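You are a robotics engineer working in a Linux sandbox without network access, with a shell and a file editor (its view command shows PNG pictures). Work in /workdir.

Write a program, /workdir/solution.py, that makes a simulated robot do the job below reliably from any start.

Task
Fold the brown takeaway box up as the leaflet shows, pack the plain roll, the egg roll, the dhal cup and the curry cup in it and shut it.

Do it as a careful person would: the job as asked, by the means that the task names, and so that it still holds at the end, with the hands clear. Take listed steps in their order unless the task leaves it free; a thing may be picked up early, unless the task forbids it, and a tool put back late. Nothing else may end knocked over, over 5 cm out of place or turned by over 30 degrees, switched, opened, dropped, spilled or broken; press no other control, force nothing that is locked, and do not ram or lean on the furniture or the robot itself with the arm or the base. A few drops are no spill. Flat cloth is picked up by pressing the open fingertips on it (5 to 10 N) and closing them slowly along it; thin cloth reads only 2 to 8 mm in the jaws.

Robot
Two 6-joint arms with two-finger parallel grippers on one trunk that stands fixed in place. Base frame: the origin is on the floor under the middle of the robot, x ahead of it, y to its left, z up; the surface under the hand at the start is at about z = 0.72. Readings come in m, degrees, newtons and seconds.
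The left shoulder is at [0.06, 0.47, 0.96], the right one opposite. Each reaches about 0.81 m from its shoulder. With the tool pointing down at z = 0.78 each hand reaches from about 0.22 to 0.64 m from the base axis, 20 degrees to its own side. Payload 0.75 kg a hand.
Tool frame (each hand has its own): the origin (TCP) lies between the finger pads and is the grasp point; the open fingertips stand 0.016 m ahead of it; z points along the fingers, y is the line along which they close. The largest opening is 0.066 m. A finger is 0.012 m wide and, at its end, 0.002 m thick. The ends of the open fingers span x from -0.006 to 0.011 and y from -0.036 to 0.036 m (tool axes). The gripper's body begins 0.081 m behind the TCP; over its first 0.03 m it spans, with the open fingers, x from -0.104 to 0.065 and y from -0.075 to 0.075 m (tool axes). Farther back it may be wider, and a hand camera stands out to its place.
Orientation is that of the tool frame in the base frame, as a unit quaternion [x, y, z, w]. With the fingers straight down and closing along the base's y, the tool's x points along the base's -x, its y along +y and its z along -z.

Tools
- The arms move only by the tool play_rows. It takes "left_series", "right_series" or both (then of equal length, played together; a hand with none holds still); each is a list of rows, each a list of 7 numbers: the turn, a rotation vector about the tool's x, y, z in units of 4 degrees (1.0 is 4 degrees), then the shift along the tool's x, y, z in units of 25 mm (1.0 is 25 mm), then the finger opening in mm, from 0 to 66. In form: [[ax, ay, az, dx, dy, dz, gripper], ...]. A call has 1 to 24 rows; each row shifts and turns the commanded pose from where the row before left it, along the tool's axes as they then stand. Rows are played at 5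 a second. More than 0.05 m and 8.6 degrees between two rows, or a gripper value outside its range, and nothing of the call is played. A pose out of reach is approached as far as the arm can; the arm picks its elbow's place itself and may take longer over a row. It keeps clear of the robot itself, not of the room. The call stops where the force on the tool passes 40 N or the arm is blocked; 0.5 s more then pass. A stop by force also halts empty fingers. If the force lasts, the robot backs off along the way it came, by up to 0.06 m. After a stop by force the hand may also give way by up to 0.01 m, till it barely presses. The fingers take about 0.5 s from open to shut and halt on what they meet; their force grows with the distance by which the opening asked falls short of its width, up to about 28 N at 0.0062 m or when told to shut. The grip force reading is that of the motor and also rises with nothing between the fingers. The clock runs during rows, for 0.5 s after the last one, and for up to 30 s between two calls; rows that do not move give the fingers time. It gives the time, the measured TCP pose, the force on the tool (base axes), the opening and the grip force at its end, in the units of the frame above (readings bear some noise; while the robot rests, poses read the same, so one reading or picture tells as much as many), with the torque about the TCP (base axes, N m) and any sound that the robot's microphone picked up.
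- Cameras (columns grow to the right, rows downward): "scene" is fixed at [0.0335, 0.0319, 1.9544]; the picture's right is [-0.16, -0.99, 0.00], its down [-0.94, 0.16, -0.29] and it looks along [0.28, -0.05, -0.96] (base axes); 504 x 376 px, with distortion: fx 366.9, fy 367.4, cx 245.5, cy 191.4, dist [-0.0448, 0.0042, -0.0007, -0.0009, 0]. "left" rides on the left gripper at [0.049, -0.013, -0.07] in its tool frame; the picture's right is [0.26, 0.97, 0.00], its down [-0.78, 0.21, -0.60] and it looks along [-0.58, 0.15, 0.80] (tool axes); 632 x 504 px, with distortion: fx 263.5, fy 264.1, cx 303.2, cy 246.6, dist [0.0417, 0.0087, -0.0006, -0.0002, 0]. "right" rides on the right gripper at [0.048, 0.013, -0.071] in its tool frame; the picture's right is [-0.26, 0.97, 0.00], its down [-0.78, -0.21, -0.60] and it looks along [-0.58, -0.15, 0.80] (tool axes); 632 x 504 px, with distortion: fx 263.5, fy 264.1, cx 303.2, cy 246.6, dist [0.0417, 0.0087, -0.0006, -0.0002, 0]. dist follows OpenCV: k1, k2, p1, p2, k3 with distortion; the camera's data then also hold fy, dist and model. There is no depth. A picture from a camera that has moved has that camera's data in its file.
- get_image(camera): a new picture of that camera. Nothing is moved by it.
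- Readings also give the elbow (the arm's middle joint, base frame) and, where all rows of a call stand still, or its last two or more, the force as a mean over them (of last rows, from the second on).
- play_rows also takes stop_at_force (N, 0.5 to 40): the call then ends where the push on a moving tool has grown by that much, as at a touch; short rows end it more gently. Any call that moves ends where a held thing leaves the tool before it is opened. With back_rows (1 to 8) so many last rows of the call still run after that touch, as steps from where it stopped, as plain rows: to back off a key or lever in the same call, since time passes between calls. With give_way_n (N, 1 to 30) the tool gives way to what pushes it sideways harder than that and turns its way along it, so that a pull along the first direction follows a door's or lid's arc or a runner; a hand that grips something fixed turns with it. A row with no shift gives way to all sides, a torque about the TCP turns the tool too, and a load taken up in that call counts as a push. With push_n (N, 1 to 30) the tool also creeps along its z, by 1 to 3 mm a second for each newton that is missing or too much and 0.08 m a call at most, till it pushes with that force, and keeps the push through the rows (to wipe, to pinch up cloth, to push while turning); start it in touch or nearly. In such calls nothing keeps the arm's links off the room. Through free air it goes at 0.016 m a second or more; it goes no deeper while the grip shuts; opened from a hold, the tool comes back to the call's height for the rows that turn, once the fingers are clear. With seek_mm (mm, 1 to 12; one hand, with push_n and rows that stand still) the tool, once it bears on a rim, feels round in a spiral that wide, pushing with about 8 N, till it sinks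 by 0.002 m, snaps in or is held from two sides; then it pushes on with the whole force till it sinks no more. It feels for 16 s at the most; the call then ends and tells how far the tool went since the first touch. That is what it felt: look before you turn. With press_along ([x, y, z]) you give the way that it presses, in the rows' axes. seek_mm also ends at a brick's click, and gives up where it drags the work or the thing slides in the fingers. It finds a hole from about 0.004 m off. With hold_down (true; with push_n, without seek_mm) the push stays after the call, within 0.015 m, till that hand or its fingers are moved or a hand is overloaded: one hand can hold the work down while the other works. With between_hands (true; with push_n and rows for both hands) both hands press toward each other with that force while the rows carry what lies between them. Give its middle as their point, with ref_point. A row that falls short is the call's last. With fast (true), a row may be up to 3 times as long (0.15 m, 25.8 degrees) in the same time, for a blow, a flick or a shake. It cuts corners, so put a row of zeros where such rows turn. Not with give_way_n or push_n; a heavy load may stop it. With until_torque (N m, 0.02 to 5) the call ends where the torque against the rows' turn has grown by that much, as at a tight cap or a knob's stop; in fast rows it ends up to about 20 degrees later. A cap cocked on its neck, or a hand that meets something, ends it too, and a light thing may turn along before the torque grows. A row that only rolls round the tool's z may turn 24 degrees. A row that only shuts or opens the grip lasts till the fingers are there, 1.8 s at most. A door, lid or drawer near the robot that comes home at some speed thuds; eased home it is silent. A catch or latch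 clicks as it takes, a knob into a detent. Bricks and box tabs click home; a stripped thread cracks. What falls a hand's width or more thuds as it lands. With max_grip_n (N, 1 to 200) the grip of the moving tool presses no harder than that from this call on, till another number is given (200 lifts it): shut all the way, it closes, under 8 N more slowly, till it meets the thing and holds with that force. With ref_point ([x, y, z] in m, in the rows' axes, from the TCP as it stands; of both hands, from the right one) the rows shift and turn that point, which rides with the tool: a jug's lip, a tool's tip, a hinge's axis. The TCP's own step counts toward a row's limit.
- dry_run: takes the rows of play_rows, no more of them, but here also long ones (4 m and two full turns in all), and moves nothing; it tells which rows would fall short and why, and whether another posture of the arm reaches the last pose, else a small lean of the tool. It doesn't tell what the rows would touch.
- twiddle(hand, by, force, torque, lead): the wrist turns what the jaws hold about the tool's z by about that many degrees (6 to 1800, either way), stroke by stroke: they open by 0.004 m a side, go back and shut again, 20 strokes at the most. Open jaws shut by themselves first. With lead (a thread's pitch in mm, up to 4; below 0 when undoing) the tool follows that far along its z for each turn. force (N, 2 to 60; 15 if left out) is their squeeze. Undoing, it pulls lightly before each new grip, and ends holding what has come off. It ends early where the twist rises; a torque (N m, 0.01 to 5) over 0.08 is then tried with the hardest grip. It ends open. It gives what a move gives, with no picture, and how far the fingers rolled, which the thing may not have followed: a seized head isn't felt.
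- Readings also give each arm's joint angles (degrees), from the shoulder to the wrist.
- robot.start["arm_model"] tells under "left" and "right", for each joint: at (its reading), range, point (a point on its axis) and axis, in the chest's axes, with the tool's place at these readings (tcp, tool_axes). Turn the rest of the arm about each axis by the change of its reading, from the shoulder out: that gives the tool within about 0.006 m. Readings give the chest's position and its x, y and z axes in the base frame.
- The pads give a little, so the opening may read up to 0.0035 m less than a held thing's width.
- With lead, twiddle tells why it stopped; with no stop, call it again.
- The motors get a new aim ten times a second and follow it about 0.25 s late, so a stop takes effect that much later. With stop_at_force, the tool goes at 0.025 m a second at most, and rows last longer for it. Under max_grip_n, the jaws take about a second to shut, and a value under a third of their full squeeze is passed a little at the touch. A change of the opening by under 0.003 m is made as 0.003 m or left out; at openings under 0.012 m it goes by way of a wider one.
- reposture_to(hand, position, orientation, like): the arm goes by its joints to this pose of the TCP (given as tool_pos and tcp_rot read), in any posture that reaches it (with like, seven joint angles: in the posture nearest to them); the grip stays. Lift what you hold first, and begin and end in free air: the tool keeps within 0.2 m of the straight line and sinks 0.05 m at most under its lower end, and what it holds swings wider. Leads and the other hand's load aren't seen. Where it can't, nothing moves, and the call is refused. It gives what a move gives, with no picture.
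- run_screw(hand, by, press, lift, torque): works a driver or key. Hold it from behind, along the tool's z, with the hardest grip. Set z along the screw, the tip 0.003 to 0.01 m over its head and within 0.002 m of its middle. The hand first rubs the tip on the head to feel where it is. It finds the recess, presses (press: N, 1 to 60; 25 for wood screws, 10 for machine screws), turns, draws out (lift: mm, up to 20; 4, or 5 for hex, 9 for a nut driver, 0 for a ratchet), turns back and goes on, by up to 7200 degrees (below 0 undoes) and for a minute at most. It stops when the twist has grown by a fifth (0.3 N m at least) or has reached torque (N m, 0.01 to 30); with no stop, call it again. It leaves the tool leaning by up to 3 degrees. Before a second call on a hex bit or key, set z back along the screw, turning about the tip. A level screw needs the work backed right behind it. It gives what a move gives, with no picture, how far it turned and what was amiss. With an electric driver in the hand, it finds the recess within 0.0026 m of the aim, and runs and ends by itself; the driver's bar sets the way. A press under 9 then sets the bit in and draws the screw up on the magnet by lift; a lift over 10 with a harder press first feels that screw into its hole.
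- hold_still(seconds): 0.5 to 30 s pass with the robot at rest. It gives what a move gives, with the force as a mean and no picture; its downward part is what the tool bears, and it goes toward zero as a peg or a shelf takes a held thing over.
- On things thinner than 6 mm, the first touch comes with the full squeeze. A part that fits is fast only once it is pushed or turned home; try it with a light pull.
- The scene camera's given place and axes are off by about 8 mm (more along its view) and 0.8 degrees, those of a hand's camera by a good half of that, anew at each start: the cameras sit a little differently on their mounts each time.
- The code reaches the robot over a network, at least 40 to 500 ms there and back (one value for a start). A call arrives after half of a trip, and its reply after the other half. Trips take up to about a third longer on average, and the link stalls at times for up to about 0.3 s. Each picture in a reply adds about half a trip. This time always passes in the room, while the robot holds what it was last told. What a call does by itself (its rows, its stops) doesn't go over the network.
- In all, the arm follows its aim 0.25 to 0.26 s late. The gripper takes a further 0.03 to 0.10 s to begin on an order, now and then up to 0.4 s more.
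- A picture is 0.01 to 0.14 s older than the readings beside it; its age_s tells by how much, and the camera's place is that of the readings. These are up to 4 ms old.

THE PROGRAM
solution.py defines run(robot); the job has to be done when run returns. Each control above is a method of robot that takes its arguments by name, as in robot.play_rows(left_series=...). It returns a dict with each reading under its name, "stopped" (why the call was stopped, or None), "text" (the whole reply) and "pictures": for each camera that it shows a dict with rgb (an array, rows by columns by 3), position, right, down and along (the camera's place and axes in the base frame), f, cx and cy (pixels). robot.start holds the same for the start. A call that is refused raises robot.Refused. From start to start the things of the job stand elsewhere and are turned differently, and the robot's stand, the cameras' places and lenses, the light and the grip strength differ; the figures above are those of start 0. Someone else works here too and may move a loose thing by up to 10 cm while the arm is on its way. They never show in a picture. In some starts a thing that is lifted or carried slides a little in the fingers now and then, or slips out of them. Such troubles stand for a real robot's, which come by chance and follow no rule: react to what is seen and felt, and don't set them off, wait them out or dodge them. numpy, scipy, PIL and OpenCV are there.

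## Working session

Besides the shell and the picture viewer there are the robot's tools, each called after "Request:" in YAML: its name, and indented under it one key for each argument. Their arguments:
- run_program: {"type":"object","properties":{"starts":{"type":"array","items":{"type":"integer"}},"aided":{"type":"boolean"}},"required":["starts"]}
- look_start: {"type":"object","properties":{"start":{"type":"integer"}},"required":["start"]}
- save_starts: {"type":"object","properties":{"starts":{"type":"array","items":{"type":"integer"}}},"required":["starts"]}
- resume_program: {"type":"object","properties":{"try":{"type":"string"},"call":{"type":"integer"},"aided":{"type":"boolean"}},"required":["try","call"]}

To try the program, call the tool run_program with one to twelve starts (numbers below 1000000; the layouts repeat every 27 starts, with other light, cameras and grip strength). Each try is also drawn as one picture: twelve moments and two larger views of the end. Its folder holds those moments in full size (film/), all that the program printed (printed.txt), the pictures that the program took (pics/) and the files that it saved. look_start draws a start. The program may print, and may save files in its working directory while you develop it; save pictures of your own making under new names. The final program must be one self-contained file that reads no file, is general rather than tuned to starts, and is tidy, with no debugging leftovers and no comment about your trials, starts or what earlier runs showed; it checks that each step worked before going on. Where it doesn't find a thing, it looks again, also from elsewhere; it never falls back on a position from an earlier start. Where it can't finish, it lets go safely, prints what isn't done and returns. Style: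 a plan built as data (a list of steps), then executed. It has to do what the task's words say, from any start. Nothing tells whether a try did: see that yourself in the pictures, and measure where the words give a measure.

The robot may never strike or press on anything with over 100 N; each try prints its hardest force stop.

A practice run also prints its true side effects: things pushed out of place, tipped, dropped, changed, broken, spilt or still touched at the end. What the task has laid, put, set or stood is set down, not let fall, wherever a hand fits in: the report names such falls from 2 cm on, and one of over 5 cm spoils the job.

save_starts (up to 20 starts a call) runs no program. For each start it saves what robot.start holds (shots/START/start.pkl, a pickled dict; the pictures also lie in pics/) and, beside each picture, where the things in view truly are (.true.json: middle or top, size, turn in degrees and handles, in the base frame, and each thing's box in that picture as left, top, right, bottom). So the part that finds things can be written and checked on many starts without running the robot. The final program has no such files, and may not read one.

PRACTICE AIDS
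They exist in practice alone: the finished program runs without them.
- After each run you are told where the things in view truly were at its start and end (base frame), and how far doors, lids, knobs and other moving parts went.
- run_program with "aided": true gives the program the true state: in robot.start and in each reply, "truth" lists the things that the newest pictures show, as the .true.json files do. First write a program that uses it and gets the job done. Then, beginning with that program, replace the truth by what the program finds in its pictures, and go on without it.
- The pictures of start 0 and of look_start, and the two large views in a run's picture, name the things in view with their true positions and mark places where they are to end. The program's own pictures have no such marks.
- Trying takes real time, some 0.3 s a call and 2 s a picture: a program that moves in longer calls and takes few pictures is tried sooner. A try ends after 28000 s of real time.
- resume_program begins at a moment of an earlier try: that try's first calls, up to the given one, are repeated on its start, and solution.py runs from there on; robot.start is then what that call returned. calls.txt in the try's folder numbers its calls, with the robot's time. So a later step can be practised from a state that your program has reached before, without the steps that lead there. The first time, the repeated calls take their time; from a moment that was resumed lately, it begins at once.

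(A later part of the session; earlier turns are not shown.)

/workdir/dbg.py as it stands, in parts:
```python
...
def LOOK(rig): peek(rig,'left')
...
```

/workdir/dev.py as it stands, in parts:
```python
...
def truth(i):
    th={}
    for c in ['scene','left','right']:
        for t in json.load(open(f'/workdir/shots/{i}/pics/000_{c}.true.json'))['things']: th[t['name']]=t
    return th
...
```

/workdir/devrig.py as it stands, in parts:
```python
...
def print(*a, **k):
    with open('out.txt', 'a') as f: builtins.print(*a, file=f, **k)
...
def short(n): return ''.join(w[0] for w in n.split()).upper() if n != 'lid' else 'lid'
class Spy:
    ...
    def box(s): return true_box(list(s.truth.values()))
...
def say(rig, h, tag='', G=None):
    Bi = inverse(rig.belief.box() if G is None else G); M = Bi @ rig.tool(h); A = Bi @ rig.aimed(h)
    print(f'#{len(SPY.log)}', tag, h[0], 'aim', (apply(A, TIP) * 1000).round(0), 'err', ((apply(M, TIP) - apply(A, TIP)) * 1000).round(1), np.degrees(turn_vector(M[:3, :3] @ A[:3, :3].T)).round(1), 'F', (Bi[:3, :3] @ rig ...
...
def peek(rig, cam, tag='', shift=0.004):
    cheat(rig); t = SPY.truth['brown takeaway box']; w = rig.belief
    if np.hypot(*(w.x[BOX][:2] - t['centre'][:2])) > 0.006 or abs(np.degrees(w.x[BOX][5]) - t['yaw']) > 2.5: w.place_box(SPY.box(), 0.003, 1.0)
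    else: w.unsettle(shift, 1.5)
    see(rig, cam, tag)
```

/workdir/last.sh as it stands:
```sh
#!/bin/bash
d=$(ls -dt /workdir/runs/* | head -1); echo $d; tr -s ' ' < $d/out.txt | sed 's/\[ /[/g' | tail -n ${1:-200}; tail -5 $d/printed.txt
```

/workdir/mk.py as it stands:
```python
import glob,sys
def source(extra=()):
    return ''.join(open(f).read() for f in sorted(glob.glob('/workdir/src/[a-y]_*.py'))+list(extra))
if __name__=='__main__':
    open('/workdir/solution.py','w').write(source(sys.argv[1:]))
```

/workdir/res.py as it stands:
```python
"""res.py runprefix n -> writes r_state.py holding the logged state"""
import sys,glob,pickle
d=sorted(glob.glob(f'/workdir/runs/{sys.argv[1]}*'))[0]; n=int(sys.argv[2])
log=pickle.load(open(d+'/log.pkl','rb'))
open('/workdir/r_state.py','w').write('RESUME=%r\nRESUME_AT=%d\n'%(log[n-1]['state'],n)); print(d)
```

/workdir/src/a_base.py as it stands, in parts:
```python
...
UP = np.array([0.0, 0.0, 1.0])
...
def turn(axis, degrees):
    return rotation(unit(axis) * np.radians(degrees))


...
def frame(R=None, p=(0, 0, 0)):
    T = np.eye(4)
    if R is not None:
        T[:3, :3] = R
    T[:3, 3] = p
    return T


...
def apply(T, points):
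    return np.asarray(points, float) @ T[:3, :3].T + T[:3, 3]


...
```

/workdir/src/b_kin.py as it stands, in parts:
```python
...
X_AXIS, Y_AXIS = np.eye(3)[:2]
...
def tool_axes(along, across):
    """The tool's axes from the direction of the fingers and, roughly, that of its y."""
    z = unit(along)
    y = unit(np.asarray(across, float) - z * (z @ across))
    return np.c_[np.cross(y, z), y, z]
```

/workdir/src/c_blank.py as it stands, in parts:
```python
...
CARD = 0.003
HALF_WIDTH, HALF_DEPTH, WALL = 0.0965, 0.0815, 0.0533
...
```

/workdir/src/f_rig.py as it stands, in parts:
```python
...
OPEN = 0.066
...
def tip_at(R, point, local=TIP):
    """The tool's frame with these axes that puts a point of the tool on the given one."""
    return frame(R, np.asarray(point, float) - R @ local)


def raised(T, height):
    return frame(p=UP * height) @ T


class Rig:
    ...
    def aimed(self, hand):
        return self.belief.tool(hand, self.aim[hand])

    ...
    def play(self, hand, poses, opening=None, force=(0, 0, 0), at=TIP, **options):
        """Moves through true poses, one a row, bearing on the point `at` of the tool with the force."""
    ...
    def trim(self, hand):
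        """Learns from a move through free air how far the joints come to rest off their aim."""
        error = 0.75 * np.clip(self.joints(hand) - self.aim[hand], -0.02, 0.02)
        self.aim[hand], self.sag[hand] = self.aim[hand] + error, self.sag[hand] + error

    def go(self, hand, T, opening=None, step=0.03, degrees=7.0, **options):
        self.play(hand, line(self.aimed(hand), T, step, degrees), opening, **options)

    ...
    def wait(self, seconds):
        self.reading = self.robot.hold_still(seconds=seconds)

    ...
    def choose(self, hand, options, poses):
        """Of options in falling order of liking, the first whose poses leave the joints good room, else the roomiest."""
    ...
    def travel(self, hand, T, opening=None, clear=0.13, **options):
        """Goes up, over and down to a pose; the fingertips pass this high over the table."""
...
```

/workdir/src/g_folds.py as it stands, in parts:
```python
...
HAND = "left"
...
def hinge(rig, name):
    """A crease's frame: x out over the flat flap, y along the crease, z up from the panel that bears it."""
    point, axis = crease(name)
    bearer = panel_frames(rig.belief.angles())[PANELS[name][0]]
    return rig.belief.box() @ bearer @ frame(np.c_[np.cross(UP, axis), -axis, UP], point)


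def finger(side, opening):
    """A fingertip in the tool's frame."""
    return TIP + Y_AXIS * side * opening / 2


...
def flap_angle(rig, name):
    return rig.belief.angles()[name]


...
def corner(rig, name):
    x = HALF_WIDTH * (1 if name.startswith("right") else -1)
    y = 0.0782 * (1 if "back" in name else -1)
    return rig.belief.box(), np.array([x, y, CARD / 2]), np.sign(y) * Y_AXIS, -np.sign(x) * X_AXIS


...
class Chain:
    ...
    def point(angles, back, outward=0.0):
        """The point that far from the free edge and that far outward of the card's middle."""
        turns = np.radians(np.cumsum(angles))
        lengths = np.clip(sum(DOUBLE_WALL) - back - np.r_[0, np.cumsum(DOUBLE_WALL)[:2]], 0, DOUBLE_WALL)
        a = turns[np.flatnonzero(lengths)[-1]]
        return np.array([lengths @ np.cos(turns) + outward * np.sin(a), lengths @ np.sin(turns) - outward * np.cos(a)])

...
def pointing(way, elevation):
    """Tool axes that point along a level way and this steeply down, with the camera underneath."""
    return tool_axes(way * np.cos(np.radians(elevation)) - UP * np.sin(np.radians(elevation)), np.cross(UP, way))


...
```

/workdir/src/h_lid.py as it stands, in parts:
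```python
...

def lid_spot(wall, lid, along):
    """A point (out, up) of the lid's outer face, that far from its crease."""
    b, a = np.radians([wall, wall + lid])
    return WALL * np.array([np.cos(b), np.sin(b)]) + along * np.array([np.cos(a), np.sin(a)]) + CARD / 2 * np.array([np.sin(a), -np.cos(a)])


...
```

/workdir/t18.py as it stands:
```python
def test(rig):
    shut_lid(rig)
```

```bash
cd /workdir; ./last.sh
```

```text
/workdir/runs/059_start17
(0, 0) [0.1453 0.6929 -0.7063] [[-0.9985 -0.0063 0.0548]
 [-0.055 0.0533 -0.9971]
 [0.0033 -0.9986 -0.0535]]
#349 look right m 0.87 [0.4516 0.1468] 2.6 RFE=85(93) LFE=89(94) | TRUE BW=34? FW=90 IW=101 LBE=84? LFE=94? LLW=96 LS=89 LF=96 RBE=85? RFE=93? RLW=95 RS=90 WT=78 box=450,145,3
#350 brace r aim [0. -86. 38.] err [-3.5 1.4 -1.7] [-0.1 0.3 0.5] F [-7. -8. 3.] w 0.0 26.2 box=449,150,3
#351 ready l aim [0. 228. 84.] err [-0.7 -3.6 1.4] [0.1 0.1 -0.3] F [4. 1. -5.] w 0.0 26.6 box=449,151,3
#352 [49.5636 0. 0.115 ] l aim [0. 193. 126.] err [-0.4 -4. 2.8] [-0.2 -0.5 -0.3] F [5. 2. -5.] w 0.0 25.6 BW=50 box=449,151,3
#353 [69.7818 0. 0.115 ] l aim [0. 143. 157.] err [-2.1 -3.5 3.1] [-0.2 -0. -0.2] F [5. 0. -3.] w 0.0 26.0 BW=65 lid=3 box=450,154,2,t4
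#354 [90. 0. 0.115] l aim [0. 85. 168.] err [-4.5 -4.3 1.9] [-0.1 -0.3 -0.2] F [-0. 0. -4.] w 0.0 25.9 LBE=88 RBE=88 box=449,165,2,t29
#355 [90. 17.25 0.0909] l aim [0. 58. 141.] err [-2.8 -2.7 0.9] [-0.2 -0.3 -0.2] F [-5. 5. 3.] w 0.0 25.9 BW=86 LBE=89 lid=1 box=449,166,2,t38
#356 [90. 36.25 0.0736] l aim [-0. 41. 115.] err [15.7 20.6 7.7] [0. -1.1 2.5] F [-6. 16. 13.] w 0.0 25.8 BW=91 LBE=103 RBE=103 box=464,161,0,t28
#357 [90. 55.25 0.0627] l aim [0. 32. 92.] err [23.1 38.1 0.8] [1.3 -0.5 3.6] F [-5. 19. 10.] w 0.0 25.9 LBE=113 lid=15 RBE=113 box=471,152,0,t15
#358 [86. 75. 0.06] l aim [0. 30. 76.] err [21.3 43.3 -5.4] [2.5 0.4 3.7] F [-5. 22. 5.] w 0.0 25.7 lid=30 box=472,145,2,t7
#359 [85. 88.75 0.06] l aim [0. 27. 63.] err [17.4 44.4 -9.5] [3. 0.7 3.5] F [-7. 21. 3.] w 0.0 26.1 lid=40 box=471,137,4
#360 [91. 91. 0.06] l aim [0. 20. 55.] err [21.7 47.7 -1.6] [2.9 0.4 3.6] F [-10. 24. 14.] w 0.0 25.8 box=475,134,4
#361 press l aim [0. 20. 55.] err [21.8 47.5 -1.9] [3.2 0.4 3.5] F [-3. 20. 22.] w 0.0 25.8 box=475,134,4
#362 up l aim [-0. 21. 75.] err [21.8 42.5 -5.7] [3.1 0.2 3.1] F [1. 15. -2.] w 0.0 25.4 lid=35 box=477,135,5,t6
#363 up l aim [-0. 21. 135.] err [9.2 17.2 -0.7] [1.3 -0.8 1.1] F [-1. 7. -1.] w 0.0 26.4 LBE=104 lid=23 RBE=104 box=463,147,8,t34
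#364 look right m 0.00 [0.463 0.147] 8.0 RFE=85(93) LFE=89(94) | TRUE box=463,147,8,t34
```

View /workdir/runs/059_start17/film.png

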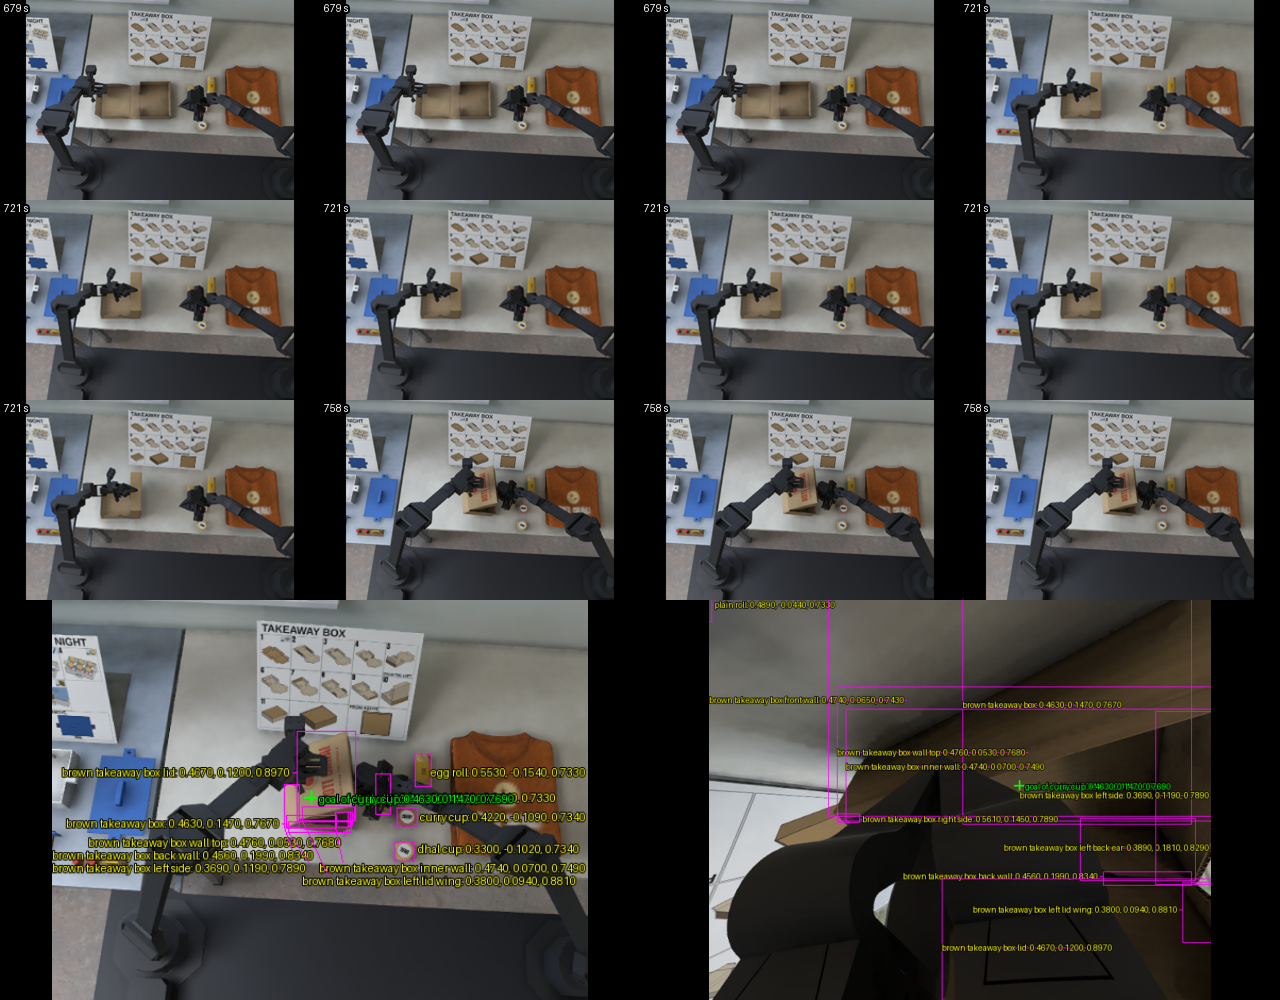

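```bash
cd /workdir; python3 - <<'E'
s=open('src/h_lid.py').read()
s=s[:s.index('def lid_spot')]
s+='''LID = 0.1528


def lid_fork(rig, side, wall, lid, opening=0.032, off=0.0):
    """The open hand astride the corner between the lid and its flap, at these angles of the back wall and the lid."""
    b, a = np.radians([wall, wall + lid])
    along, outward = np.array([np.cos(a), np.sin(a)]), np.array([np.sin(a), -np.cos(a)])
    lean = np.interp(wall + lid, [33, 75, 135], [-72, -60, 0])
    slant = np.radians(lean + 180 - wall - lid)
    back = 0.032 * (np.cos(slant) + 0.1 * np.sin(slant)) - CARD / 2
    u, z = WALL * np.array([np.cos(b), np.sin(b)]) + (LID - back) * along + CARD / 2 * outward
    axes = turn(-Y_AXIS, lean) @ tool_axes(-UP, side * X_AXIS)
    return hinge(rig, "back wall") @ tip_at(axes, (u, 0, z), finger(side, 0.032)) @ frame(p=-UP * off)


def shut_lid(rig):
    """The right hand braces the front wall while the left leads the lid up, over and down by its far corner."""
    def brace(axes, off=0.0):
        return tip_at(axes, apply(rig.belief.box(), (0, -HALF_DEPTH - 0.008 - off, 0.035)))

    start = flap_angle(rig, "back wall")
    raising = [(wall, 0) for wall in np.linspace(start, 90, 12)] + [(90, lid) for lid in np.linspace(4, 32, 8)]
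    lowering = list(zip(np.interp(np.arange(16), [0, 10, 13, 15], [89, 82, 84, 90]), np.interp(np.arange(16), [0, 10, 13, 15], [36, 79, 88, 90])))
    ways = [turn(UP, slant) @ rig.belief.box()[:3, 1] for slant in (0, -15, 15, -30, 30)]
    axes = rig.choose("right", [pointing(way, elevation) for elevation in (45, 40, 50, 35) for way in ways],
                      lambda axes: [raised(brace(axes, 0.03), 0.08), brace(axes)])
    side = rig.choose(HAND, (1, -1), lambda side: [lid_fork(rig, side, start, 0, off=0.06)] + [lid_fork(rig, side, *p) for p in raising + lowering])
    print(side, axes[:, 2])
    rig.travel(HAND, lid_fork(rig, side, start, 0, off=0.07), 0.05, 0.2)
    LOOK(rig)
    rig.travel("right", brace(axes, 0.03), 0, 0.1)
    peek(rig, "right")
    rig.go("right", brace(axes), step=0.01); say(rig, "right", 'brace')
    rig.go(HAND, lid_fork(rig, side, start, 0, off=0.004), 0.05, step=0.015); say(rig, HAND, 'ready')
    for part in np.array_split(np.array(raising), 5):
        rig.play(HAND, [lid_fork(rig, side, *p) for p in part], 0.032); say(rig, HAND, part[-1])
    rig.go("right", raised(brace(axes, 0.12), 0.06))
    for part in np.array_split(np.array(lowering), 6):
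        rig.play(HAND, [lid_fork(rig, side, *p) for p in part], 0.032); say(rig, HAND, part[-1])
    rig.play(HAND, [lid_fork(rig, side, 90, 90)] * 3, 0.032, -10 * UP); say(rig, HAND, 'press')
    rig.go(HAND, raised(rig.aimed(HAND), 0.02), step=0.01); say(rig, HAND, 'up')
    rig.go(HAND, raised(rig.aimed(HAND), 0.06)); say(rig, HAND, 'up')
    peek(rig, "right")
'''
open('src/h_lid.py','w').write(s)
E
python3 mk.py devrig.py r_state.py dbg.py t18.py
```

```text
(no output)
```

Request:
resume_program:
  try: "runs/058_start17"
  call: 345
  aided: true

```text
start 17: the program ran to its end; ended at 758 s after 22 calls; force stops 0; side effects: order box lid is still touched; picture: runs/060_start17/film.png
truly, at the start (base frame, m): brown takeaway box middle [0.417, 0.207, 0.721], turned -3.0 degrees; plain roll middle [0.489, -0.044, 0.733], turned -88.0 degrees; brown takeaway box inside top [0.417, 0.209, 0.723], turned -3.0 degrees; egg roll middle [0.553, -0.154, 0.733], turned -91.0 degrees; dhal cup middle [0.33, -0.102, 0.734], turned 67.0 degrees; curry cup middle [0.422, -0.109, 0.734], turned -92.0 degrees; brown takeaway box front wall middle [0.413, 0.099, 0.721], turned to -0.0 degrees (shut 90.0, open 0.0); brown takeaway box wall top middle [0.411, 0.069, 0.721], turned to -0.0 degrees (shut 90.0, open 0.0); brown takeaway box left side middle [0.294, 0.213, 0.721], turned to -0.0 degrees (shut 90.0, open 0.0); brown takeaway box left front ear middle [0.29, 0.105, 0.721], turned to -0.0 degrees (shut 90.0, open 0.0); brown takeaway box inner wall middle [0.41, 0.04, 0.721], turned to -0.0 degrees (shut 90.0, open 0.0); brown takeaway box back wall middle [0.422, 0.316, 0.721], turned to -0.0 degrees (shut 90.0, open 0.0); brown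 takeaway box right side middle [0.54, 0.202, 0.721], turned to 0.0 degrees (shut 90.0, open 0.0); brown takeaway box right front ear middle [0.536, 0.095, 0.721], turned to -0.0 degrees (shut 90.0, open 0.0); brown takeaway box left back ear middle [0.299, 0.32, 0.721], turned to 0.0 degrees (shut 90.0, open 0.0); brown takeaway box right back ear middle [0.545, 0.31, 0.721], turned to 0.0 degrees (shut 90.0, open 0.0)
truly, at the end (base frame, m): brown takeaway box middle [0.451, 0.137, 0.722], turned 3.0 degrees; plain roll middle [0.489, -0.044, 0.733], turned -88.0 degrees; egg roll middle [0.553, -0.154, 0.733], turned -91.0 degrees; dhal cup middle [0.33, -0.102, 0.734], turned 67.0 degrees; curry cup middle [0.422, -0.109, 0.734], turned -92.0 degrees; brown takeaway box lid flap middle [0.454, 0.086, 0.837], turned to 96.1 degrees (shut 90.0, open 0.0); brown takeaway box lid middle [0.45, 0.16, 0.816], turned to 63.6 degrees (shut 90.0, open 0.0); brown takeaway box wall top middle [0.455, 0.058, 0.775], turned to 78.5 degrees (shut 90.0, open 0.0); brown takeaway box inner wall middle [0.455, 0.062, 0.75], turned to 100.5 degrees (shut 90.0, open 0.0); brown takeaway box front wall middle [0.456, 0.055, 0.748], turned to 89.6 degrees (shut 90.0, open 0.0); brown takeaway box left lid wing middle [0.361, 0.141, 0.8], turned to 96.0 degrees (shut 90.0, open 0.0); brown takeaway box left side middle [0.354, 0.132, 0.748], turned to 89.2 degrees (shut 90.0, open 0.0); brown takeaway box back wall middle [0.447, 0.221, 0.748], turned to 83.5 degrees (shut 90.0, open 0.0); brown takeaway box right back ear middle [0.514, 0.219, 0.748], turned to 89.2 degrees (shut 90.0, open 0.0); brown takeaway box left back ear middle [0.379, 0.212, 0.748], turned to 89.2 degrees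 (shut 90.0, open 0.0); folded orange t-shirt middle [0.519, -0.372, 0.749], turned -89.0 degrees
truly, parts that move: brown takeaway box front wall turns from 90 (shut) to 0 (open) degrees: -0 at the start, -0 to 89.6 on the way, 89.6 at the end; brown takeaway box wall top turns from 90 (shut) to 0 (open) degrees: -0 at the start, -0 to 78.5 on the way, 78.5 at the end; brown takeaway box left side turns from 90 (shut) to 0 (open) degrees: -0 at the start, -0 to 89.2 on the way, 89.2 at the end; brown takeaway box left front ear turns from 90 (shut) to 0 (open) degrees: -0 at the start, -0 to -0 on the way, -0 at the end; brown takeaway box inner wall turns from 90 (shut) to 0 (open) degrees: -0 at the start, -0 to 100.6 on the way, 100.5 at the end; brown takeaway box back wall turns from 90 (shut) to 0 (open) degrees: -0 at the start, -0 to 90.5 on the way, 83.5 at the end; brown takeaway box right side turns from 90 (shut) to 0 (open) degrees: 0 at the start, 0 to 89.5 on the way, 89.4 at the end; brown takeaway box right front ear turns from 90 (shut) to 0 (open) degrees: -0 at the start, -0 to -0 on the way, -0 at the end
```

```bash
cd /workdir; ./last.sh
```

```text
/workdir/runs/060_start17
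1 [0.1453 0.6929 -0.7063]
#347 look left m 0.73 [0.4531 0.1421] 4.2 RFE=85(93) LFE=89(94) | TRUE BW=34 FW=90 IW=101 LBE=84? LFE=94? LLW=96 LS=89 LF=96 RBE=85? RFE=93? RLW=95 RS=90? WT=78 box=450,145,3
#349 look right m 0.59 [0.4539 0.1426] 3.8 RFE=85(93) LFE=89(94) | TRUE box=450,145,3
#350 brace r aim [0. -89. 35.] err [-3.3 2. -1.1] [0.1 -0.2 0.7] F [-7. -6. 3.] w 0.0 25.5 box=450,145,3
#351 ready l aim [0. 243. 126.] err [-1.6 -2.5 0.5] [-0. -0. -0.2] F [2. 1. -1.] w 49.7 0.1 box=450,146,3
#352 [49.5636 0. ] l aim [0. 200. 159.] err [-0.8 -0.7 2.9] [-0. -0.5 -0.1] F [6. 1. -3.] w 31.5 0.3 BW=50 box=450,146,3
#353 [69.7818 0. ] l aim [0. 139. 186.] err [-2.3 0.3 2.8] [-0.1 -0.4 0.1] F [-0. 1. -3.] w 31.5 0.1 BW=68 lid=4 box=450,146,3
#354 [90. 0.] l aim [-0. 72. 194.] err [-4. 0.3 2.5] [-0. -0.6 -0.4] F [0. 1. -4.] w 31.7 0.4 BW=84 lid=6 box=449,148,3,t2
#355 [90. 16.] l aim [0. 33. 186.] err [-2.8 2.1 1. ] [0.1 -0.3 -0.2] F [-7. 5. 1.] w 31.7 1.0 BW=90 lid=15 box=449,147,4,t1
#356 [90. 32.] l aim [0. -1. 167.] err [-2.2 2.4 1.2] [0. -0.1 -0.4] F [-6. 5. 0.] w 31.7 0.9 lid=31 box=449,147,4,t1
#358 [87.6 44.6] l aim [-0. -18. 151.] err [-1.6 -0.6 2.8] [-0.1 -0.2 -0.5] F [-5. 6. 1.] w 31.7 1.5 lid=39 LF=99 RBE=90? box=450,142,3
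#359 [85.5 57.5] l aim [0. -31. 131.] err [-1.3 -2.8 3.6] [-0.1 -0.5 -0.6] F [-3. 3. 2.] w 31.7 0.6 lid=50 LF=101 box=450,141,3
#360 [83.4 70.4] l aim [-0. -39. 109.] err [-1.9 -0.6 1.8] [0.1 -0.3 -0.5] F [-5. 5. 2.] w 31.5 0.7 lid=62 box=450,148,3
#361 [82.6667 82. ] l aim [-0. -46. 87.] err [-2. -0.5 1.1] [0.2 -0.3 -0.5] F [-5. 7. 2.] w 31.7 0.2 lid=74 LF=99 box=450,151,3
#362 [84. 88.] l aim [-0. -50. 71.] err [-1.7 0.6 0.6] [0.4 -0.2 -0.3] F [-6. 8. 2.] w 31.7 0.1 lid=81 LF=96 box=449,151,3
#363 [90. 90.] l aim [0. -57. 55.] err [0.1 1.5 0.7] [0.4 -0.2 -0.1] F [-6. 8. 3.] w 31.7 0.5 lid=89 box=451,146,3
#364 press l aim [0. -57. 55.] err [0.4 0.2 -1.3] [0.1 -0.5 -0.2] F [4. -3. 11.] w 31.3 0.0 box=452,145,3
#365 up l aim [-0. -57. 75.] err [-1. 0.4 -0.3] [0.4 -0.3 -0.3] F [1. -1. -3.] w 31.5 0.5 lid=81 box=450,146,3
#366 up l aim [-0. -57. 135.] err [-1.1 -0. -2.9] [0.5 -0.1 -0.2] F [1. -0. -4.] w 31.5 0.3 BW=84 lid=64 box=451,137,3
#367 look right m 0.00 [0.451 0.137] 3.0 RFE=85(93) LFE=89(94) RBE=85(90) | TRUE box=451,137,3
```

```bash
cd /workdir
cat > t19.py <<'E'
def test(rig):
    def at(y,z): return rig.belief.box() @ tip_at(tool_axes(-UP, Y_AXIS), (0,y,z))
    def st(t): say(rig,HAND,t); print({short(k[19:]):v['now'] for k,v in SPY.truth.items() if 'now' in v and k in SPY.fresh})
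    T=rig.aimed(HAND); sh=frame(p=rig.belief.box()[:3,1]*0.014)
    rig.play(HAND,[raised(T,0.003),sh@raised(T,0.003),sh@raised(T,0.003)],0.02); st('shift')
    for f in (8,16,24,30):
        rig.play(HAND,[sh@T]*4,0.02,-f*UP); st(f)
    rig.wait(10); st('held')
    for h in (0.003,0.008,0.02):
        rig.play(HAND,[sh@raised(T,h)]*2,0.02); st(h)
E
python3 res.py 060 364; python3 mk.py devrig.py r_state.py dbg.py t19.py
```

```text
/workdir/runs/060_start17
```

Request:
resume_program:
  try: "runs/060_start17"
  call: 364
  aided: true

```text
start 17: the program ran to its end; ended at 776 s after 9 calls; force stops 0; side effects: order box lid is still touched; picture: runs/061_start17/film.png
truly, at the start (base frame, m): brown takeaway box middle [0.417, 0.207, 0.721], turned -3.0 degrees; plain roll middle [0.489, -0.044, 0.733], turned -88.0 degrees; brown takeaway box inside top [0.417, 0.209, 0.723], turned -3.0 degrees; egg roll middle [0.553, -0.154, 0.733], turned -91.0 degrees; dhal cup middle [0.33, -0.102, 0.734], turned 67.0 degrees; curry cup middle [0.422, -0.109, 0.734], turned -92.0 degrees; brown takeaway box front wall middle [0.413, 0.099, 0.721], turned to -0.0 degrees (shut 90.0, open 0.0); brown takeaway box wall top middle [0.411, 0.069, 0.721], turned to -0.0 degrees (shut 90.0, open 0.0); brown takeaway box left side middle [0.294, 0.213, 0.721], turned to -0.0 degrees (shut 90.0, open 0.0); brown takeaway box left front ear middle [0.29, 0.105, 0.721], turned to -0.0 degrees (shut 90.0, open 0.0); brown takeaway box inner wall middle [0.41, 0.04, 0.721], turned to -0.0 degrees (shut 90.0, open 0.0); brown takeaway box back wall middle [0.422, 0.316, 0.721], turned to -0.0 degrees (shut 90.0, open 0.0); brown takeaway box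 right side middle [0.54, 0.202, 0.721], turned to 0.0 degrees (shut 90.0, open 0.0); brown takeaway box right front ear middle [0.536, 0.095, 0.721], turned to -0.0 degrees (shut 90.0, open 0.0); brown takeaway box left back ear middle [0.299, 0.32, 0.721], turned to 0.0 degrees (shut 90.0, open 0.0); brown takeaway box right back ear middle [0.545, 0.31, 0.721], turned to 0.0 degrees (shut 90.0, open 0.0)
truly, at the end (base frame, m): brown takeaway box middle [0.446, 0.152, 0.722], turned 3.0 degrees; plain roll middle [0.489, -0.044, 0.733], turned -88.0 degrees; brown takeaway box inside top [0.446, 0.154, 0.723], turned 3.0 degrees; egg roll middle [0.553, -0.154, 0.733], turned -91.0 degrees; dhal cup middle [0.33, -0.102, 0.734], turned 67.0 degrees; curry cup middle [0.422, -0.109, 0.734], turned -92.0 degrees; brown takeaway box lid flap middle [0.45, 0.084, 0.773], turned to 96.1 degrees (shut 90.0, open 0.0); brown takeaway box wall top middle [0.45, 0.074, 0.775], turned to 78.7 degrees (shut 90.0, open 0.0); brown takeaway box lid middle [0.446, 0.161, 0.785], turned to 85.0 degrees (shut 90.0, open 0.0); brown takeaway box inner wall middle [0.45, 0.078, 0.75], turned to 100.4 degrees (shut 90.0, open 0.0); brown takeaway box front wall middle [0.451, 0.071, 0.748], turned to 89.6 degrees (shut 90.0, open 0.0); brown takeaway box left lid wing middle [0.356, 0.15, 0.765], turned to 96.0 degrees (shut 90.0, open 0.0); brown takeaway box right side middle [0.543, 0.157, 0.748], turned to 89.6 degrees (shut 90.0, open 0.0); brown takeaway box left side middle [0.35, 0.147, 0.748], turned to 89.6 degrees (shut 90.0, open 0.0); brown takeaway box back wall middle [0.442, 0.235, 0.748], turned to 87.0 degrees (shut 90.0, open 0.0); brown takeaway box right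 back ear middle [0.509, 0.234, 0.748], turned to 89.4 degrees (shut 90.0, open 0.0)
truly, parts that move: brown takeaway box front wall turns from 90 (shut) to 0 (open) degrees: -0 at the start, -0 to 89.6 on the way, 89.6 at the end; brown takeaway box wall top turns from 90 (shut) to 0 (open) degrees: -0 at the start, -0 to 78.7 on the way, 78.7 at the end; brown takeaway box left side turns from 90 (shut) to 0 (open) degrees: -0 at the start, -0 to 89.6 on the way, 89.6 at the end; brown takeaway box left front ear turns from 90 (shut) to 0 (open) degrees: -0 at the start, -0 to -0 on the way, -0 at the end; brown takeaway box inner wall turns from 90 (shut) to 0 (open) degrees: -0 at the start, -0 to 100.6 on the way, 100.4 at the end; brown takeaway box back wall turns from 90 (shut) to 0 (open) degrees: -0 at the start, -0 to 90.5 on the way, 87 at the end; brown takeaway box right side turns from 90 (shut) to 0 (open) degrees: 0 at the start, 0 to 89.6 on the way, 89.6 at the end; brown takeaway box right front ear turns from 90 (shut) to 0 (open) degrees: -0 at the start, -0 to -0 on the way, -0 at the end
```

```bash
cd /workdir; ./last.sh
```

```text
/workdir/runs/061_start17
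#365 shift l aim [-0. -43. 58.] err [-1.5 -0.5 -0.4] [0.1 -0.5 -0.5] F [7. -9. -1.] w 20.5 0.4 BW=89 FW=90 IW=100 LBE=84? LFE=94? LLW=96 LS=89 lid=90 LF=96 RBE=90? RFE=93? RLW=95 RS=89 WT=79 box=449,147,3
{'FW': 89.6, 'WT': 78.7, 'LS': 89.3, 'IW': 100.4, 'BW': 89.0, 'RS': 89.4, 'RLW': 94.9, 'lid': 89.5, 'LLW': 96.0, 'LF': 96.0}
#366 8 l aim [-0. -43. 55.] err [-3.2 2.7 -6.3] [0.8 0.2 -0.6] F [-1. -1. 8.] w 20.2 0.1 lid=94 box=447,150,3
{'FW': 89.6, 'WT': 78.7, 'LS': 89.6, 'IW': 100.4, 'BW': 89.1, 'RS': 89.6, 'RLW': 94.9, 'lid': 93.6, 'LLW': 96.0, 'LF': 96.3}
#367 16 l aim [-0. -43. 55.] err [-2.8 2.7 -5.8] [0.7 0.3 -0.5] F [-2. 3. 14.] w 20.0 0.0 box=447,150,3
{'FW': 89.6, 'WT': 78.7, 'LS': 89.6, 'IW': 100.4, 'BW': 89.1, 'RS': 89.6, 'RLW': 94.9, 'lid': 93.6, 'LLW': 96.0, 'LF': 96.4}
#368 24 l aim [-0. -43. 55.] err [-2.9 2.3 -5.9] [0.5 0.2 -0.5] F [1. -1. 20.] w 20.0 0.2 box=447,150,3
{'FW': 89.6, 'WT': 78.7, 'LS': 89.6, 'IW': 100.4, 'BW': 89.9, 'RS': 89.6, 'RLW': 94.9, 'lid': 92.8, 'LLW': 96.0, 'LF': 97.5}
#369 30 l aim [-0. -43. 55.] err [-3. 1.9 -6.4] [0.4 0.2 -0.5] F [4. -7. 26.] w 20.0 0.0 LF=98 box=447,150,3
{'FW': 89.6, 'WT': 78.7, 'LS': 89.6, 'IW': 100.4, 'BW': 90.4, 'RS': 89.6, 'RLW': 94.9, 'lid': 92.4, 'LLW': 96.0, 'LF': 98.3}
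#370 held l aim [-0. -43. 55.] err [-3.6 2. -6.4] [0.3 0.3 -0.5] F [4. -5. 24.] w 19.8 0.1 LF=102 box=447,150,3
{'FW': 89.6, 'WT': 78.7, 'LS': 89.6, 'IW': 100.4, 'BW': 90.4, 'RS': 89.6, 'RLW': 94.9, 'lid': 92.5, 'LLW': 96.0, 'LF': 101.5}
#371 0.003 l aim [-0. -43. 58.] err [-3. 3.9 -3.1] [1.1 0.4 -0.7] F [0. 0. -3.] w 20.2 0.0 lid=91 LF=96 box=446,152,3
{'FW': 89.6, 'WT': 78.7, 'LS': 89.6, 'IW': 100.4, 'BW': 88.9, 'RS': 89.6, 'RLW': 94.9, 'lid': 90.8, 'LLW': 96.0, 'LF': 96.2}
#372 0.008 l aim [-0. -43. 63.] err [-1.1 1.9 -1.4] [0.7 0. -0.7] F [-0. -0. -3.] w 20.2 0.0 lid=88 box=446,152,3
{'FW': 89.6, 'WT': 78.7, 'LS': 89.6, 'IW': 100.4, 'BW': 88.6, 'RS': 89.6, 'RLW': 94.9, 'lid': 88.4, 'LLW': 96.0, 'LF': 96.1}
#373 0.02 l aim [-0. -43. 75.] err [-1.1 2. -1. ] [0.6 -0. -0.7] F [1. -2. -3.] w 20.2 0.1 BW=87 lid=85 box=446,152,3
{'FW': 89.6, 'WT': 78.7, 'LS': 89.6, 'IW': 100.4, 'BW': 87.0, 'RS': 89.6, 'RLW': 94.9, 'lid': 85.0, 'LLW': 96.0, 'LF': 96.1}
```

```bash
cd /workdir
python3 - <<'E'
s=open('src/h_lid.py').read()
s=s[:s.index('LID = 0.1528')]
s+='''LID = 0.1528


def heading(degrees):
    return np.array([np.cos(np.radians(degrees)), np.sin(np.radians(degrees))])


def on_lid(wall, lid, along):
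    """A point (out, up) of the lid's outer face that far from its crease, at these angles of the back wall and the lid."""
    return WALL * heading(wall) + along * heading(wall + lid) + CARD / 2 * heading(wall + lid - 90)


def on_flap(wall, lid, flap, along):
    return WALL * heading(wall) + LID * heading(wall + lid) + along * heading(wall + lid + flap) + CARD / 2 * heading(wall + lid + flap - 90)


def shut_lid(rig):
    """The left hand leads the lid over by its far corner and holds it by the hinge; the right braces the box and tucks the flap in."""
    def left(lean, point, which, opening, side=None):
        """The front (1) or the rear (-1) fingertip at a point."""
        side = side or chosen
        axes = turn(-Y_AXIS, lean) @ tool_axes(-UP, side * X_AXIS)
        return hinge(rig, "back wall") @ tip_at(axes, (point[0], 0, point[1]), finger(-side * which, opening)), opening

    def right(point, elevation, slant=None):
        G = hinge(rig, "back wall")
        return tip_at(pointing(turn(UP, aslant if slant is None else slant) @ G[:3, 0], elevation), apply(G, (point[0], 0, point[1])))

    def fork(wall, lid, side=None):
        opening = np.interp(wall + lid, [72, 86], [OPEN, 0.04])
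        return left(max(wall + lid - 150, -72), on_lid(wall, lid, LID - 0.02), -1, opening, side)

    def astride(lid, side=None):
        front, rear = on_lid(90, lid, 0.046), np.array([CARD / 2, WALL - 0.014])
        return left(-np.degrees(np.arctan2(*np.abs(front - rear)[::-1])), front, 1, np.linalg.norm(front - rear), side)

    def lead(stations, force=(0, 0), **options):
        rig.play(HAND, [T for T, _ in stations], [g for _, g in stations], hinge(rig, "back wall")[:3, [0, 2]] @ force, **options)

    start, flap = flap_angle(rig, "back wall"), flap_angle(rig, "lid flap")
    raising = [(wall, 0) for wall in np.linspace(start, 90, 12)] + [(90, lid) for lid in np.linspace(4, 32, 8)]
    brace = np.array([-2 * HALF_DEPTH - 0.008, 0.035])
    aslant = rig.choose("right", (0, -15, 15, -30, 30), lambda slant: [right(brace + (-0.03, 0.08), 45, slant), right(brace, 45, slant), right(on_flap(90, 75, 105, 0.026), 30, slant)])
    chosen = rig.choose(HAND, (1, -1), lambda side: [fork(*p, side)[0] for p in raising] + [astride(60, side)[0], astride(90, side)[0]])
    print(chosen, aslant)
    rig.travel(HAND, fork(start, 0)[0] @ frame(p=-UP * 0.08), OPEN, 0.2)
    LOOK(rig)
    rig.travel("right", right(brace - (0.03, 0), 45), 0, 0.1)
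    peek(rig, "right")
    rig.go("right", right(brace, 45), step=0.01); say(rig, "right", 'brace')
    rig.go(HAND, fork(start - 2, 0)[0] @ frame(p=-UP * 0.03), step=0.015)
    rig.go(HAND, fork(start - 2, 0)[0], step=0.015); say(rig, HAND, 'ready')
    for part in np.array_split(np.array(raising), 3):
        lead([fork(*p) for p in part]); say(rig, HAND, part[-1])
    rig.go("right", right(brace + (-0.06, 0.05), 40))
    lead([fork(90, lid) for lid in np.linspace(36, 58, 6)]); say(rig, HAND, 'over')
    lead([left(lean, on_lid(90, 58, along), -1, 0.04) for lean, along in zip(np.linspace(-5, -32, 6), np.linspace(0.13, 0.1, 6))]); say(rig, HAND, 'flat')
    lead([left(-30, on_lid(90, 58, along), 1, 0.04) for along in np.linspace(0.13, 0.046, 9)], (-1, -4)); say(rig, HAND, 'slid')
    lead([left(lean, on_lid(90, 58, 0.046), 1, OPEN) for lean in np.linspace(-30, -44, 4)] + [astride(58)] * 2, (-2, -7)); say(rig, HAND, 'astride')
    rig.go("right", right(on_flap(90, 58, flap, 0.027) + (-0.03, 0.02), 32))
    peek(rig, "right")
    rig.go("right", right(on_flap(90, 58, flap, 0.027) + (-0.008, 0.012), 32), step=0.012)
    rig.trim("right"); say(rig, "right", 'ready')

    def tuck(lids, flaps):
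        points = [on_flap(90, lid, angle, 0.027) + 0.003 * heading(lid + angle) for lid, angle in zip(lids, flaps)]
        force = [min(13, 0.4 * (angle - flap)) * heading(lid - 90) for lid, angle in zip(lids, flaps)]
        rig.play("right", [right(point, 32) for point in points], 0, force @ hinge(rig, "back wall")[:3, [0, 2]].T); say(rig, "right", f'{lids[-1]} {flaps[-1]}')

    tuck([58] * 2, [flap] * 2)
    tuck(np.linspace(58, 62, 5), np.linspace(flap, 82, 5))
    tuck(np.linspace(63, 69, 5), np.linspace(87, 106, 5))
    lead([astride(lid) for lid in (61, 65, 69)], (-9, -3)); say(rig, HAND, 'follow')
    tuck(np.linspace(70, 76, 5), [106] * 5)
    lead([astride(lid) for lid in (72, 76, 76)], (-9, -5)); say(rig, HAND, 'follow')
    rig.go("right", rig.aimed("right") @ frame(p=-UP * 0.03), step=0.006); say(rig, "right", 'off')
    lead([astride(lid) for lid in np.linspace(78, 93, 7)], (0, -10)); say(rig, HAND, 'down')
    rig.wait(5)
    rig.go(HAND, rig.aimed(HAND) @ frame(p=-UP * 0.02), step=0.005); say(rig, HAND, 'up')
    rig.go(HAND, rig.aimed(HAND) @ frame(p=-UP * 0.08)); say(rig, HAND, 'up')
    rig.wait(20); say(rig, HAND, 'later')
    peek(rig, "right")
'''
open('src/h_lid.py','w').write(s)
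E
python3 res.py 057 336; python3 mk.py devrig.py r_state.py dbg.py t18.py
```

```text
/workdir/runs/057_start17
```

Request:
resume_program:
  try: "runs/057_start17"
  call: 336
  aided: true

```text
start 17: the program ran to its end; ended at 779 s after 31 calls; force stops 0; side effects: order box lid is still touched; picture: runs/062_start17/film.png
truly, at the start (base frame, m): brown takeaway box middle [0.417, 0.207, 0.721], turned -3.0 degrees; plain roll middle [0.489, -0.044, 0.733], turned -88.0 degrees; brown takeaway box inside top [0.417, 0.209, 0.723], turned -3.0 degrees; egg roll middle [0.553, -0.154, 0.733], turned -91.0 degrees; dhal cup middle [0.33, -0.102, 0.734], turned 67.0 degrees; curry cup middle [0.422, -0.109, 0.734], turned -92.0 degrees; brown takeaway box front wall middle [0.413, 0.099, 0.721], turned to -0.0 degrees (shut 90.0, open 0.0); brown takeaway box wall top middle [0.411, 0.069, 0.721], turned to -0.0 degrees (shut 90.0, open 0.0); brown takeaway box left side middle [0.294, 0.213, 0.721], turned to -0.0 degrees (shut 90.0, open 0.0); brown takeaway box left front ear middle [0.29, 0.105, 0.721], turned to -0.0 degrees (shut 90.0, open 0.0); brown takeaway box inner wall middle [0.41, 0.04, 0.721], turned to -0.0 degrees (shut 90.0, open 0.0); brown takeaway box back wall middle [0.422, 0.316, 0.721], turned to -0.0 degrees (shut 90.0, open 0.0); brown takeaway box right side middle [0.54, 0.202, 0.721], turned to 0.0 degrees (shut 90.0, open 0.0); brown takeaway box right front ear middle [0.536, 0.095, 0.721], turned to -0.0 degrees (shut 90.0, open 0.0); brown takeaway box left back ear middle [0.299, 0.32, 0.721], turned to 0.0 degrees (shut 90.0, open 0.0); brown takeaway box right back ear middle [0.545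, 0.31, 0.721], turned to 0.0 degrees (shut 90.0, open 0.0)
truly, at the end (base frame, m): brown takeaway box middle [0.457, 0.191, 0.722], turned 4.0 degrees; plain roll middle [0.489, -0.044, 0.733], turned -88.0 degrees; egg roll middle [0.553, -0.154, 0.733], turned -91.0 degrees; dhal cup middle [0.33, -0.102, 0.734], turned 67.0 degrees; curry cup middle [0.422, -0.109, 0.734], turned -92.0 degrees; brown takeaway box lid middle [0.452, 0.253, 0.835], turned to 55.8 degrees (shut 90.0, open 0.0); brown takeaway box wall top middle [0.463, 0.112, 0.775], turned to 78.2 degrees (shut 90.0, open 0.0); brown takeaway box lid flap middle [0.457, 0.191, 0.905], turned to 43.8 degrees (shut 90.0, open 0.0); brown takeaway box front wall middle [0.463, 0.109, 0.748], turned to 89.6 degrees (shut 90.0, open 0.0); brown takeaway box inner wall middle [0.463, 0.116, 0.75], turned to 100.9 degrees (shut 90.0, open 0.0); brown takeaway box right lid wing middle [0.544, 0.241, 0.827], turned to 94.5 degrees (shut 90.0, open 0.0); brown takeaway box left lid wing middle [0.364, 0.227, 0.827], turned to 95.4 degrees (shut 90.0, open 0.0); brown takeaway box back wall middle [0.45, 0.283, 0.746], turned to 66.1 degrees (shut 90.0, open 0.0); brown takeaway box right back ear middle [0.518, 0.275, 0.748], turned to 88.0 degrees (shut 90.0, open 0.0); brown takeaway box left back ear middle [0.383, 0.264, 0.749], turned to 87.8 degrees (shut 90.0, open 0.0); brown takeaway box left side middle [0.36, 0.183, 0.748], turned to 89.0 degrees (shut 90.0, open 0.0)
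truly, parts that move: brown takeaway box front wall turns from 90 (shut) to 0 (open) degrees: -0 at the start, -0 to 90.4 on the way, 89.6 at the end; brown takeaway box wall top turns from 90 (shut) to 0 (open) degrees: -0 at the start, -0 to 80.6 on the way, 78.2 at the end; brown takeaway box left side turns from 90 (shut) to 0 (open) degrees: -0 at the start, -0 to 89 on the way, 89 at the end; brown takeaway box left front ear turns from 90 (shut) to 0 (open) degrees: -0 at the start, -0 to -0 on the way, -0 at the end; brown takeaway box inner wall turns from 90 (shut) to 0 (open) degrees: -0 at the start, -0 to 100.9 on the way, 100.9 at the end; brown takeaway box back wall turns from 90 (shut) to 0 (open) degrees: -0 at the start, -0 to 90.6 on the way, 66.1 at the end; brown takeaway box right side turns from 90 (shut) to 0 (open) degrees: 0 at the start, 0 to 90.2 on the way, 89.4 at the end; brown takeaway box right front ear turns from 90 (shut) to 0 (open) degrees: -0 at the start, -0 to -0 on the way, -0 at the end
```

```bash
cd /workdir; ./last.sh
```

```text
/workdir/runs/062_start17
1 -15
#338 look left m 0.80 [0.452 0.1431] 3.2 RFE=85(93) LFE=89(94) | TRUE BW=33 FW=90 IW=101 LBE=84? LFE=94? LLW=96 LS=89 LF=55 RBE=85? RFE=93? RLW=95 RS=89? WT=78 box=452,147,4
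#340 look right m 1.00 [0.4538 0.1435] 3.3 RFE=85(93) LFE=89(94) | TRUE box=452,147,4
#341 brace r aim [0. -89. 35.] err [-3.3 0.8 -0.1] [0.1 0.3 0.3] F [-6. -6. 3.] w 0.0 25.6 box=452,147,4
#343 ready l aim [-0. 232. 126.] err [1.1 -1.3 2.5] [0. -0.3 -0.1] F [2. 0. 2.] w 66.0 0.1 box=452,147,4
#344 [64.0909 0. ] l aim [0. 154. 198.] err [1.1 -0.6 3.4] [-0. -0.4 -0. ] F [5. 1. -4.] w 66.0 0.1 LBE=87 lid=3 box=452,145,4,t1
#345 [90. 8.] l aim [-0. 52. 201.] err [0.9 0.7 3.1] [0. -0.7 -0.1] F [0. 0. -4.] w 39.1 0.2 BW=89 lid=8 box=452,146,3,t2
#346 [90. 32.] l aim [0. -5. 176.] err [-0.5 1.3 2.3] [0. -0.4 0.1] F [-7. 5. 1.] w 39.1 0.5 lid=30 box=451,145,4
#348 over l aim [0. -50. 126.] err [-0.4 -0.7 2.4] [-0.2 -0.6 -0.3] F [-6. 8. 0.] w 39.1 0.1 lid=57 LF=58 RBE=90? box=450,144,4
#349 flat l aim [-0. -19. 118.] err [2.6 -1.1 4.2] [0.3 -0.8 -0.1] F [7. -4. -1.] w 39.1 0.2 lid=59 LF=56 box=451,154,3
#350 slid l aim [0. 61. 69.] err [-0.4 -4.6 4.3] [-0.3 -0.9 -0.5] F [1. -2. 7.] w 38.4 0.2 BW=86 LBE=89 lid=79 box=451,163,4
#351 astride l aim [-0. 63. 59.] err [4.4 -7. 17.5] [-0.9 -1.8 -0.6] F [-4. 3. 21.] w 54.1 0.0 BW=91 LBE=94 lid=86 LF=35 box=457,166,4
#353 look right m 0.88 [0.4576 0.1664] 4.3 RFE=85(93) LFE=89(94) | TRUE box=457,166,4
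#354 ready r aim [-3. -81. 135.] err [-0.9 0.4 -0.2] [0.1 0.1 0. ] F [-6. -6. 2.] w 0.0 26.4 box=457,166,4
#355 58 55.62184150356091 r aim [0. -75. 128.] err [-0.6 -0.4 -0.9] [-0.2 0.1 0.2] F [-6. -6. 2.] w 0.0 25.5 box=457,166,4
#356 62.0 82.0 r aim [0. -73. 106.] err [-28.3 19.3 -6.9] [-0.5 0.5 3.1] F [-5. -5. 3.] w 0.0 25.9 box=457,166,4
#357 69.0 106.0 r aim [-0. -68. 82.] err [-33.9 26.2 -3.7] [-0.2 0.5 3.8] F [-6. -6. 3.] w 0.0 25.5 box=457,166,4
#358 follow l aim [0. 61. 55.] err [0.5 -24. 19.6] [-2.3 -1.4 -0.7] F [0. -0. 5.] w 54.7 0.1 BW=87 LBE=89 lid=88 box=456,169,4
#359 76.0 106 r aim [0. -70. 63.] err [-33.8 29.4 4.7] [0.8 0.4 3.8] F [-5. -5. 5.] w 0.0 25.8 box=456,169,4
#360 follow l aim [0. 60. 53.] err [0.3 -24.7 19.5] [-2.2 -1.8 -0.8] F [-0. -0. 6.] w 53.4 0.1 box=456,169,4
#361 off r aim [-7. -95. 79.] err [2.4 -0. -0.5] [0.2 0.2 0.1] F [7. 6. -4.] w 0.0 25.5 box=456,169,4
#362 down l aim [-0. 59. 46.] err [3.6 -14.9 19.2] [-1.7 -1.9 -0.7] F [-8. 1. 25.] w 47.6 0.0 LF=30 box=457,179,4
#364 up l aim [-0. 65. 65.] err [1.8 -1.5 4.1] [-0.1 -0.7 -0.2] F [5. -4. -2.] w 49.2 0.0 lid=78 LF=44 box=457,194,5
#365 up l aim [-0. 86. 142.] err [0.6 0. 2.7] [-0.1 -0.4 -0.1] F [-1. -0. -3.] w 49.0 0.1 BW=67 lid=56 RBE=88 box=457,191,4
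#366 later l aim [-0. 86. 142.] err [3.2 -0.2 7.7] [-0.4 -1. -0. ] F [1. -0. -2.] w 49.0 0.0 LBE=88 box=457,191,4
#367 look right m 0.94 [0.4573 0.1908] 4.4 RFE=85(93) LFE=89(94) | TRUE box=457,191,4
```

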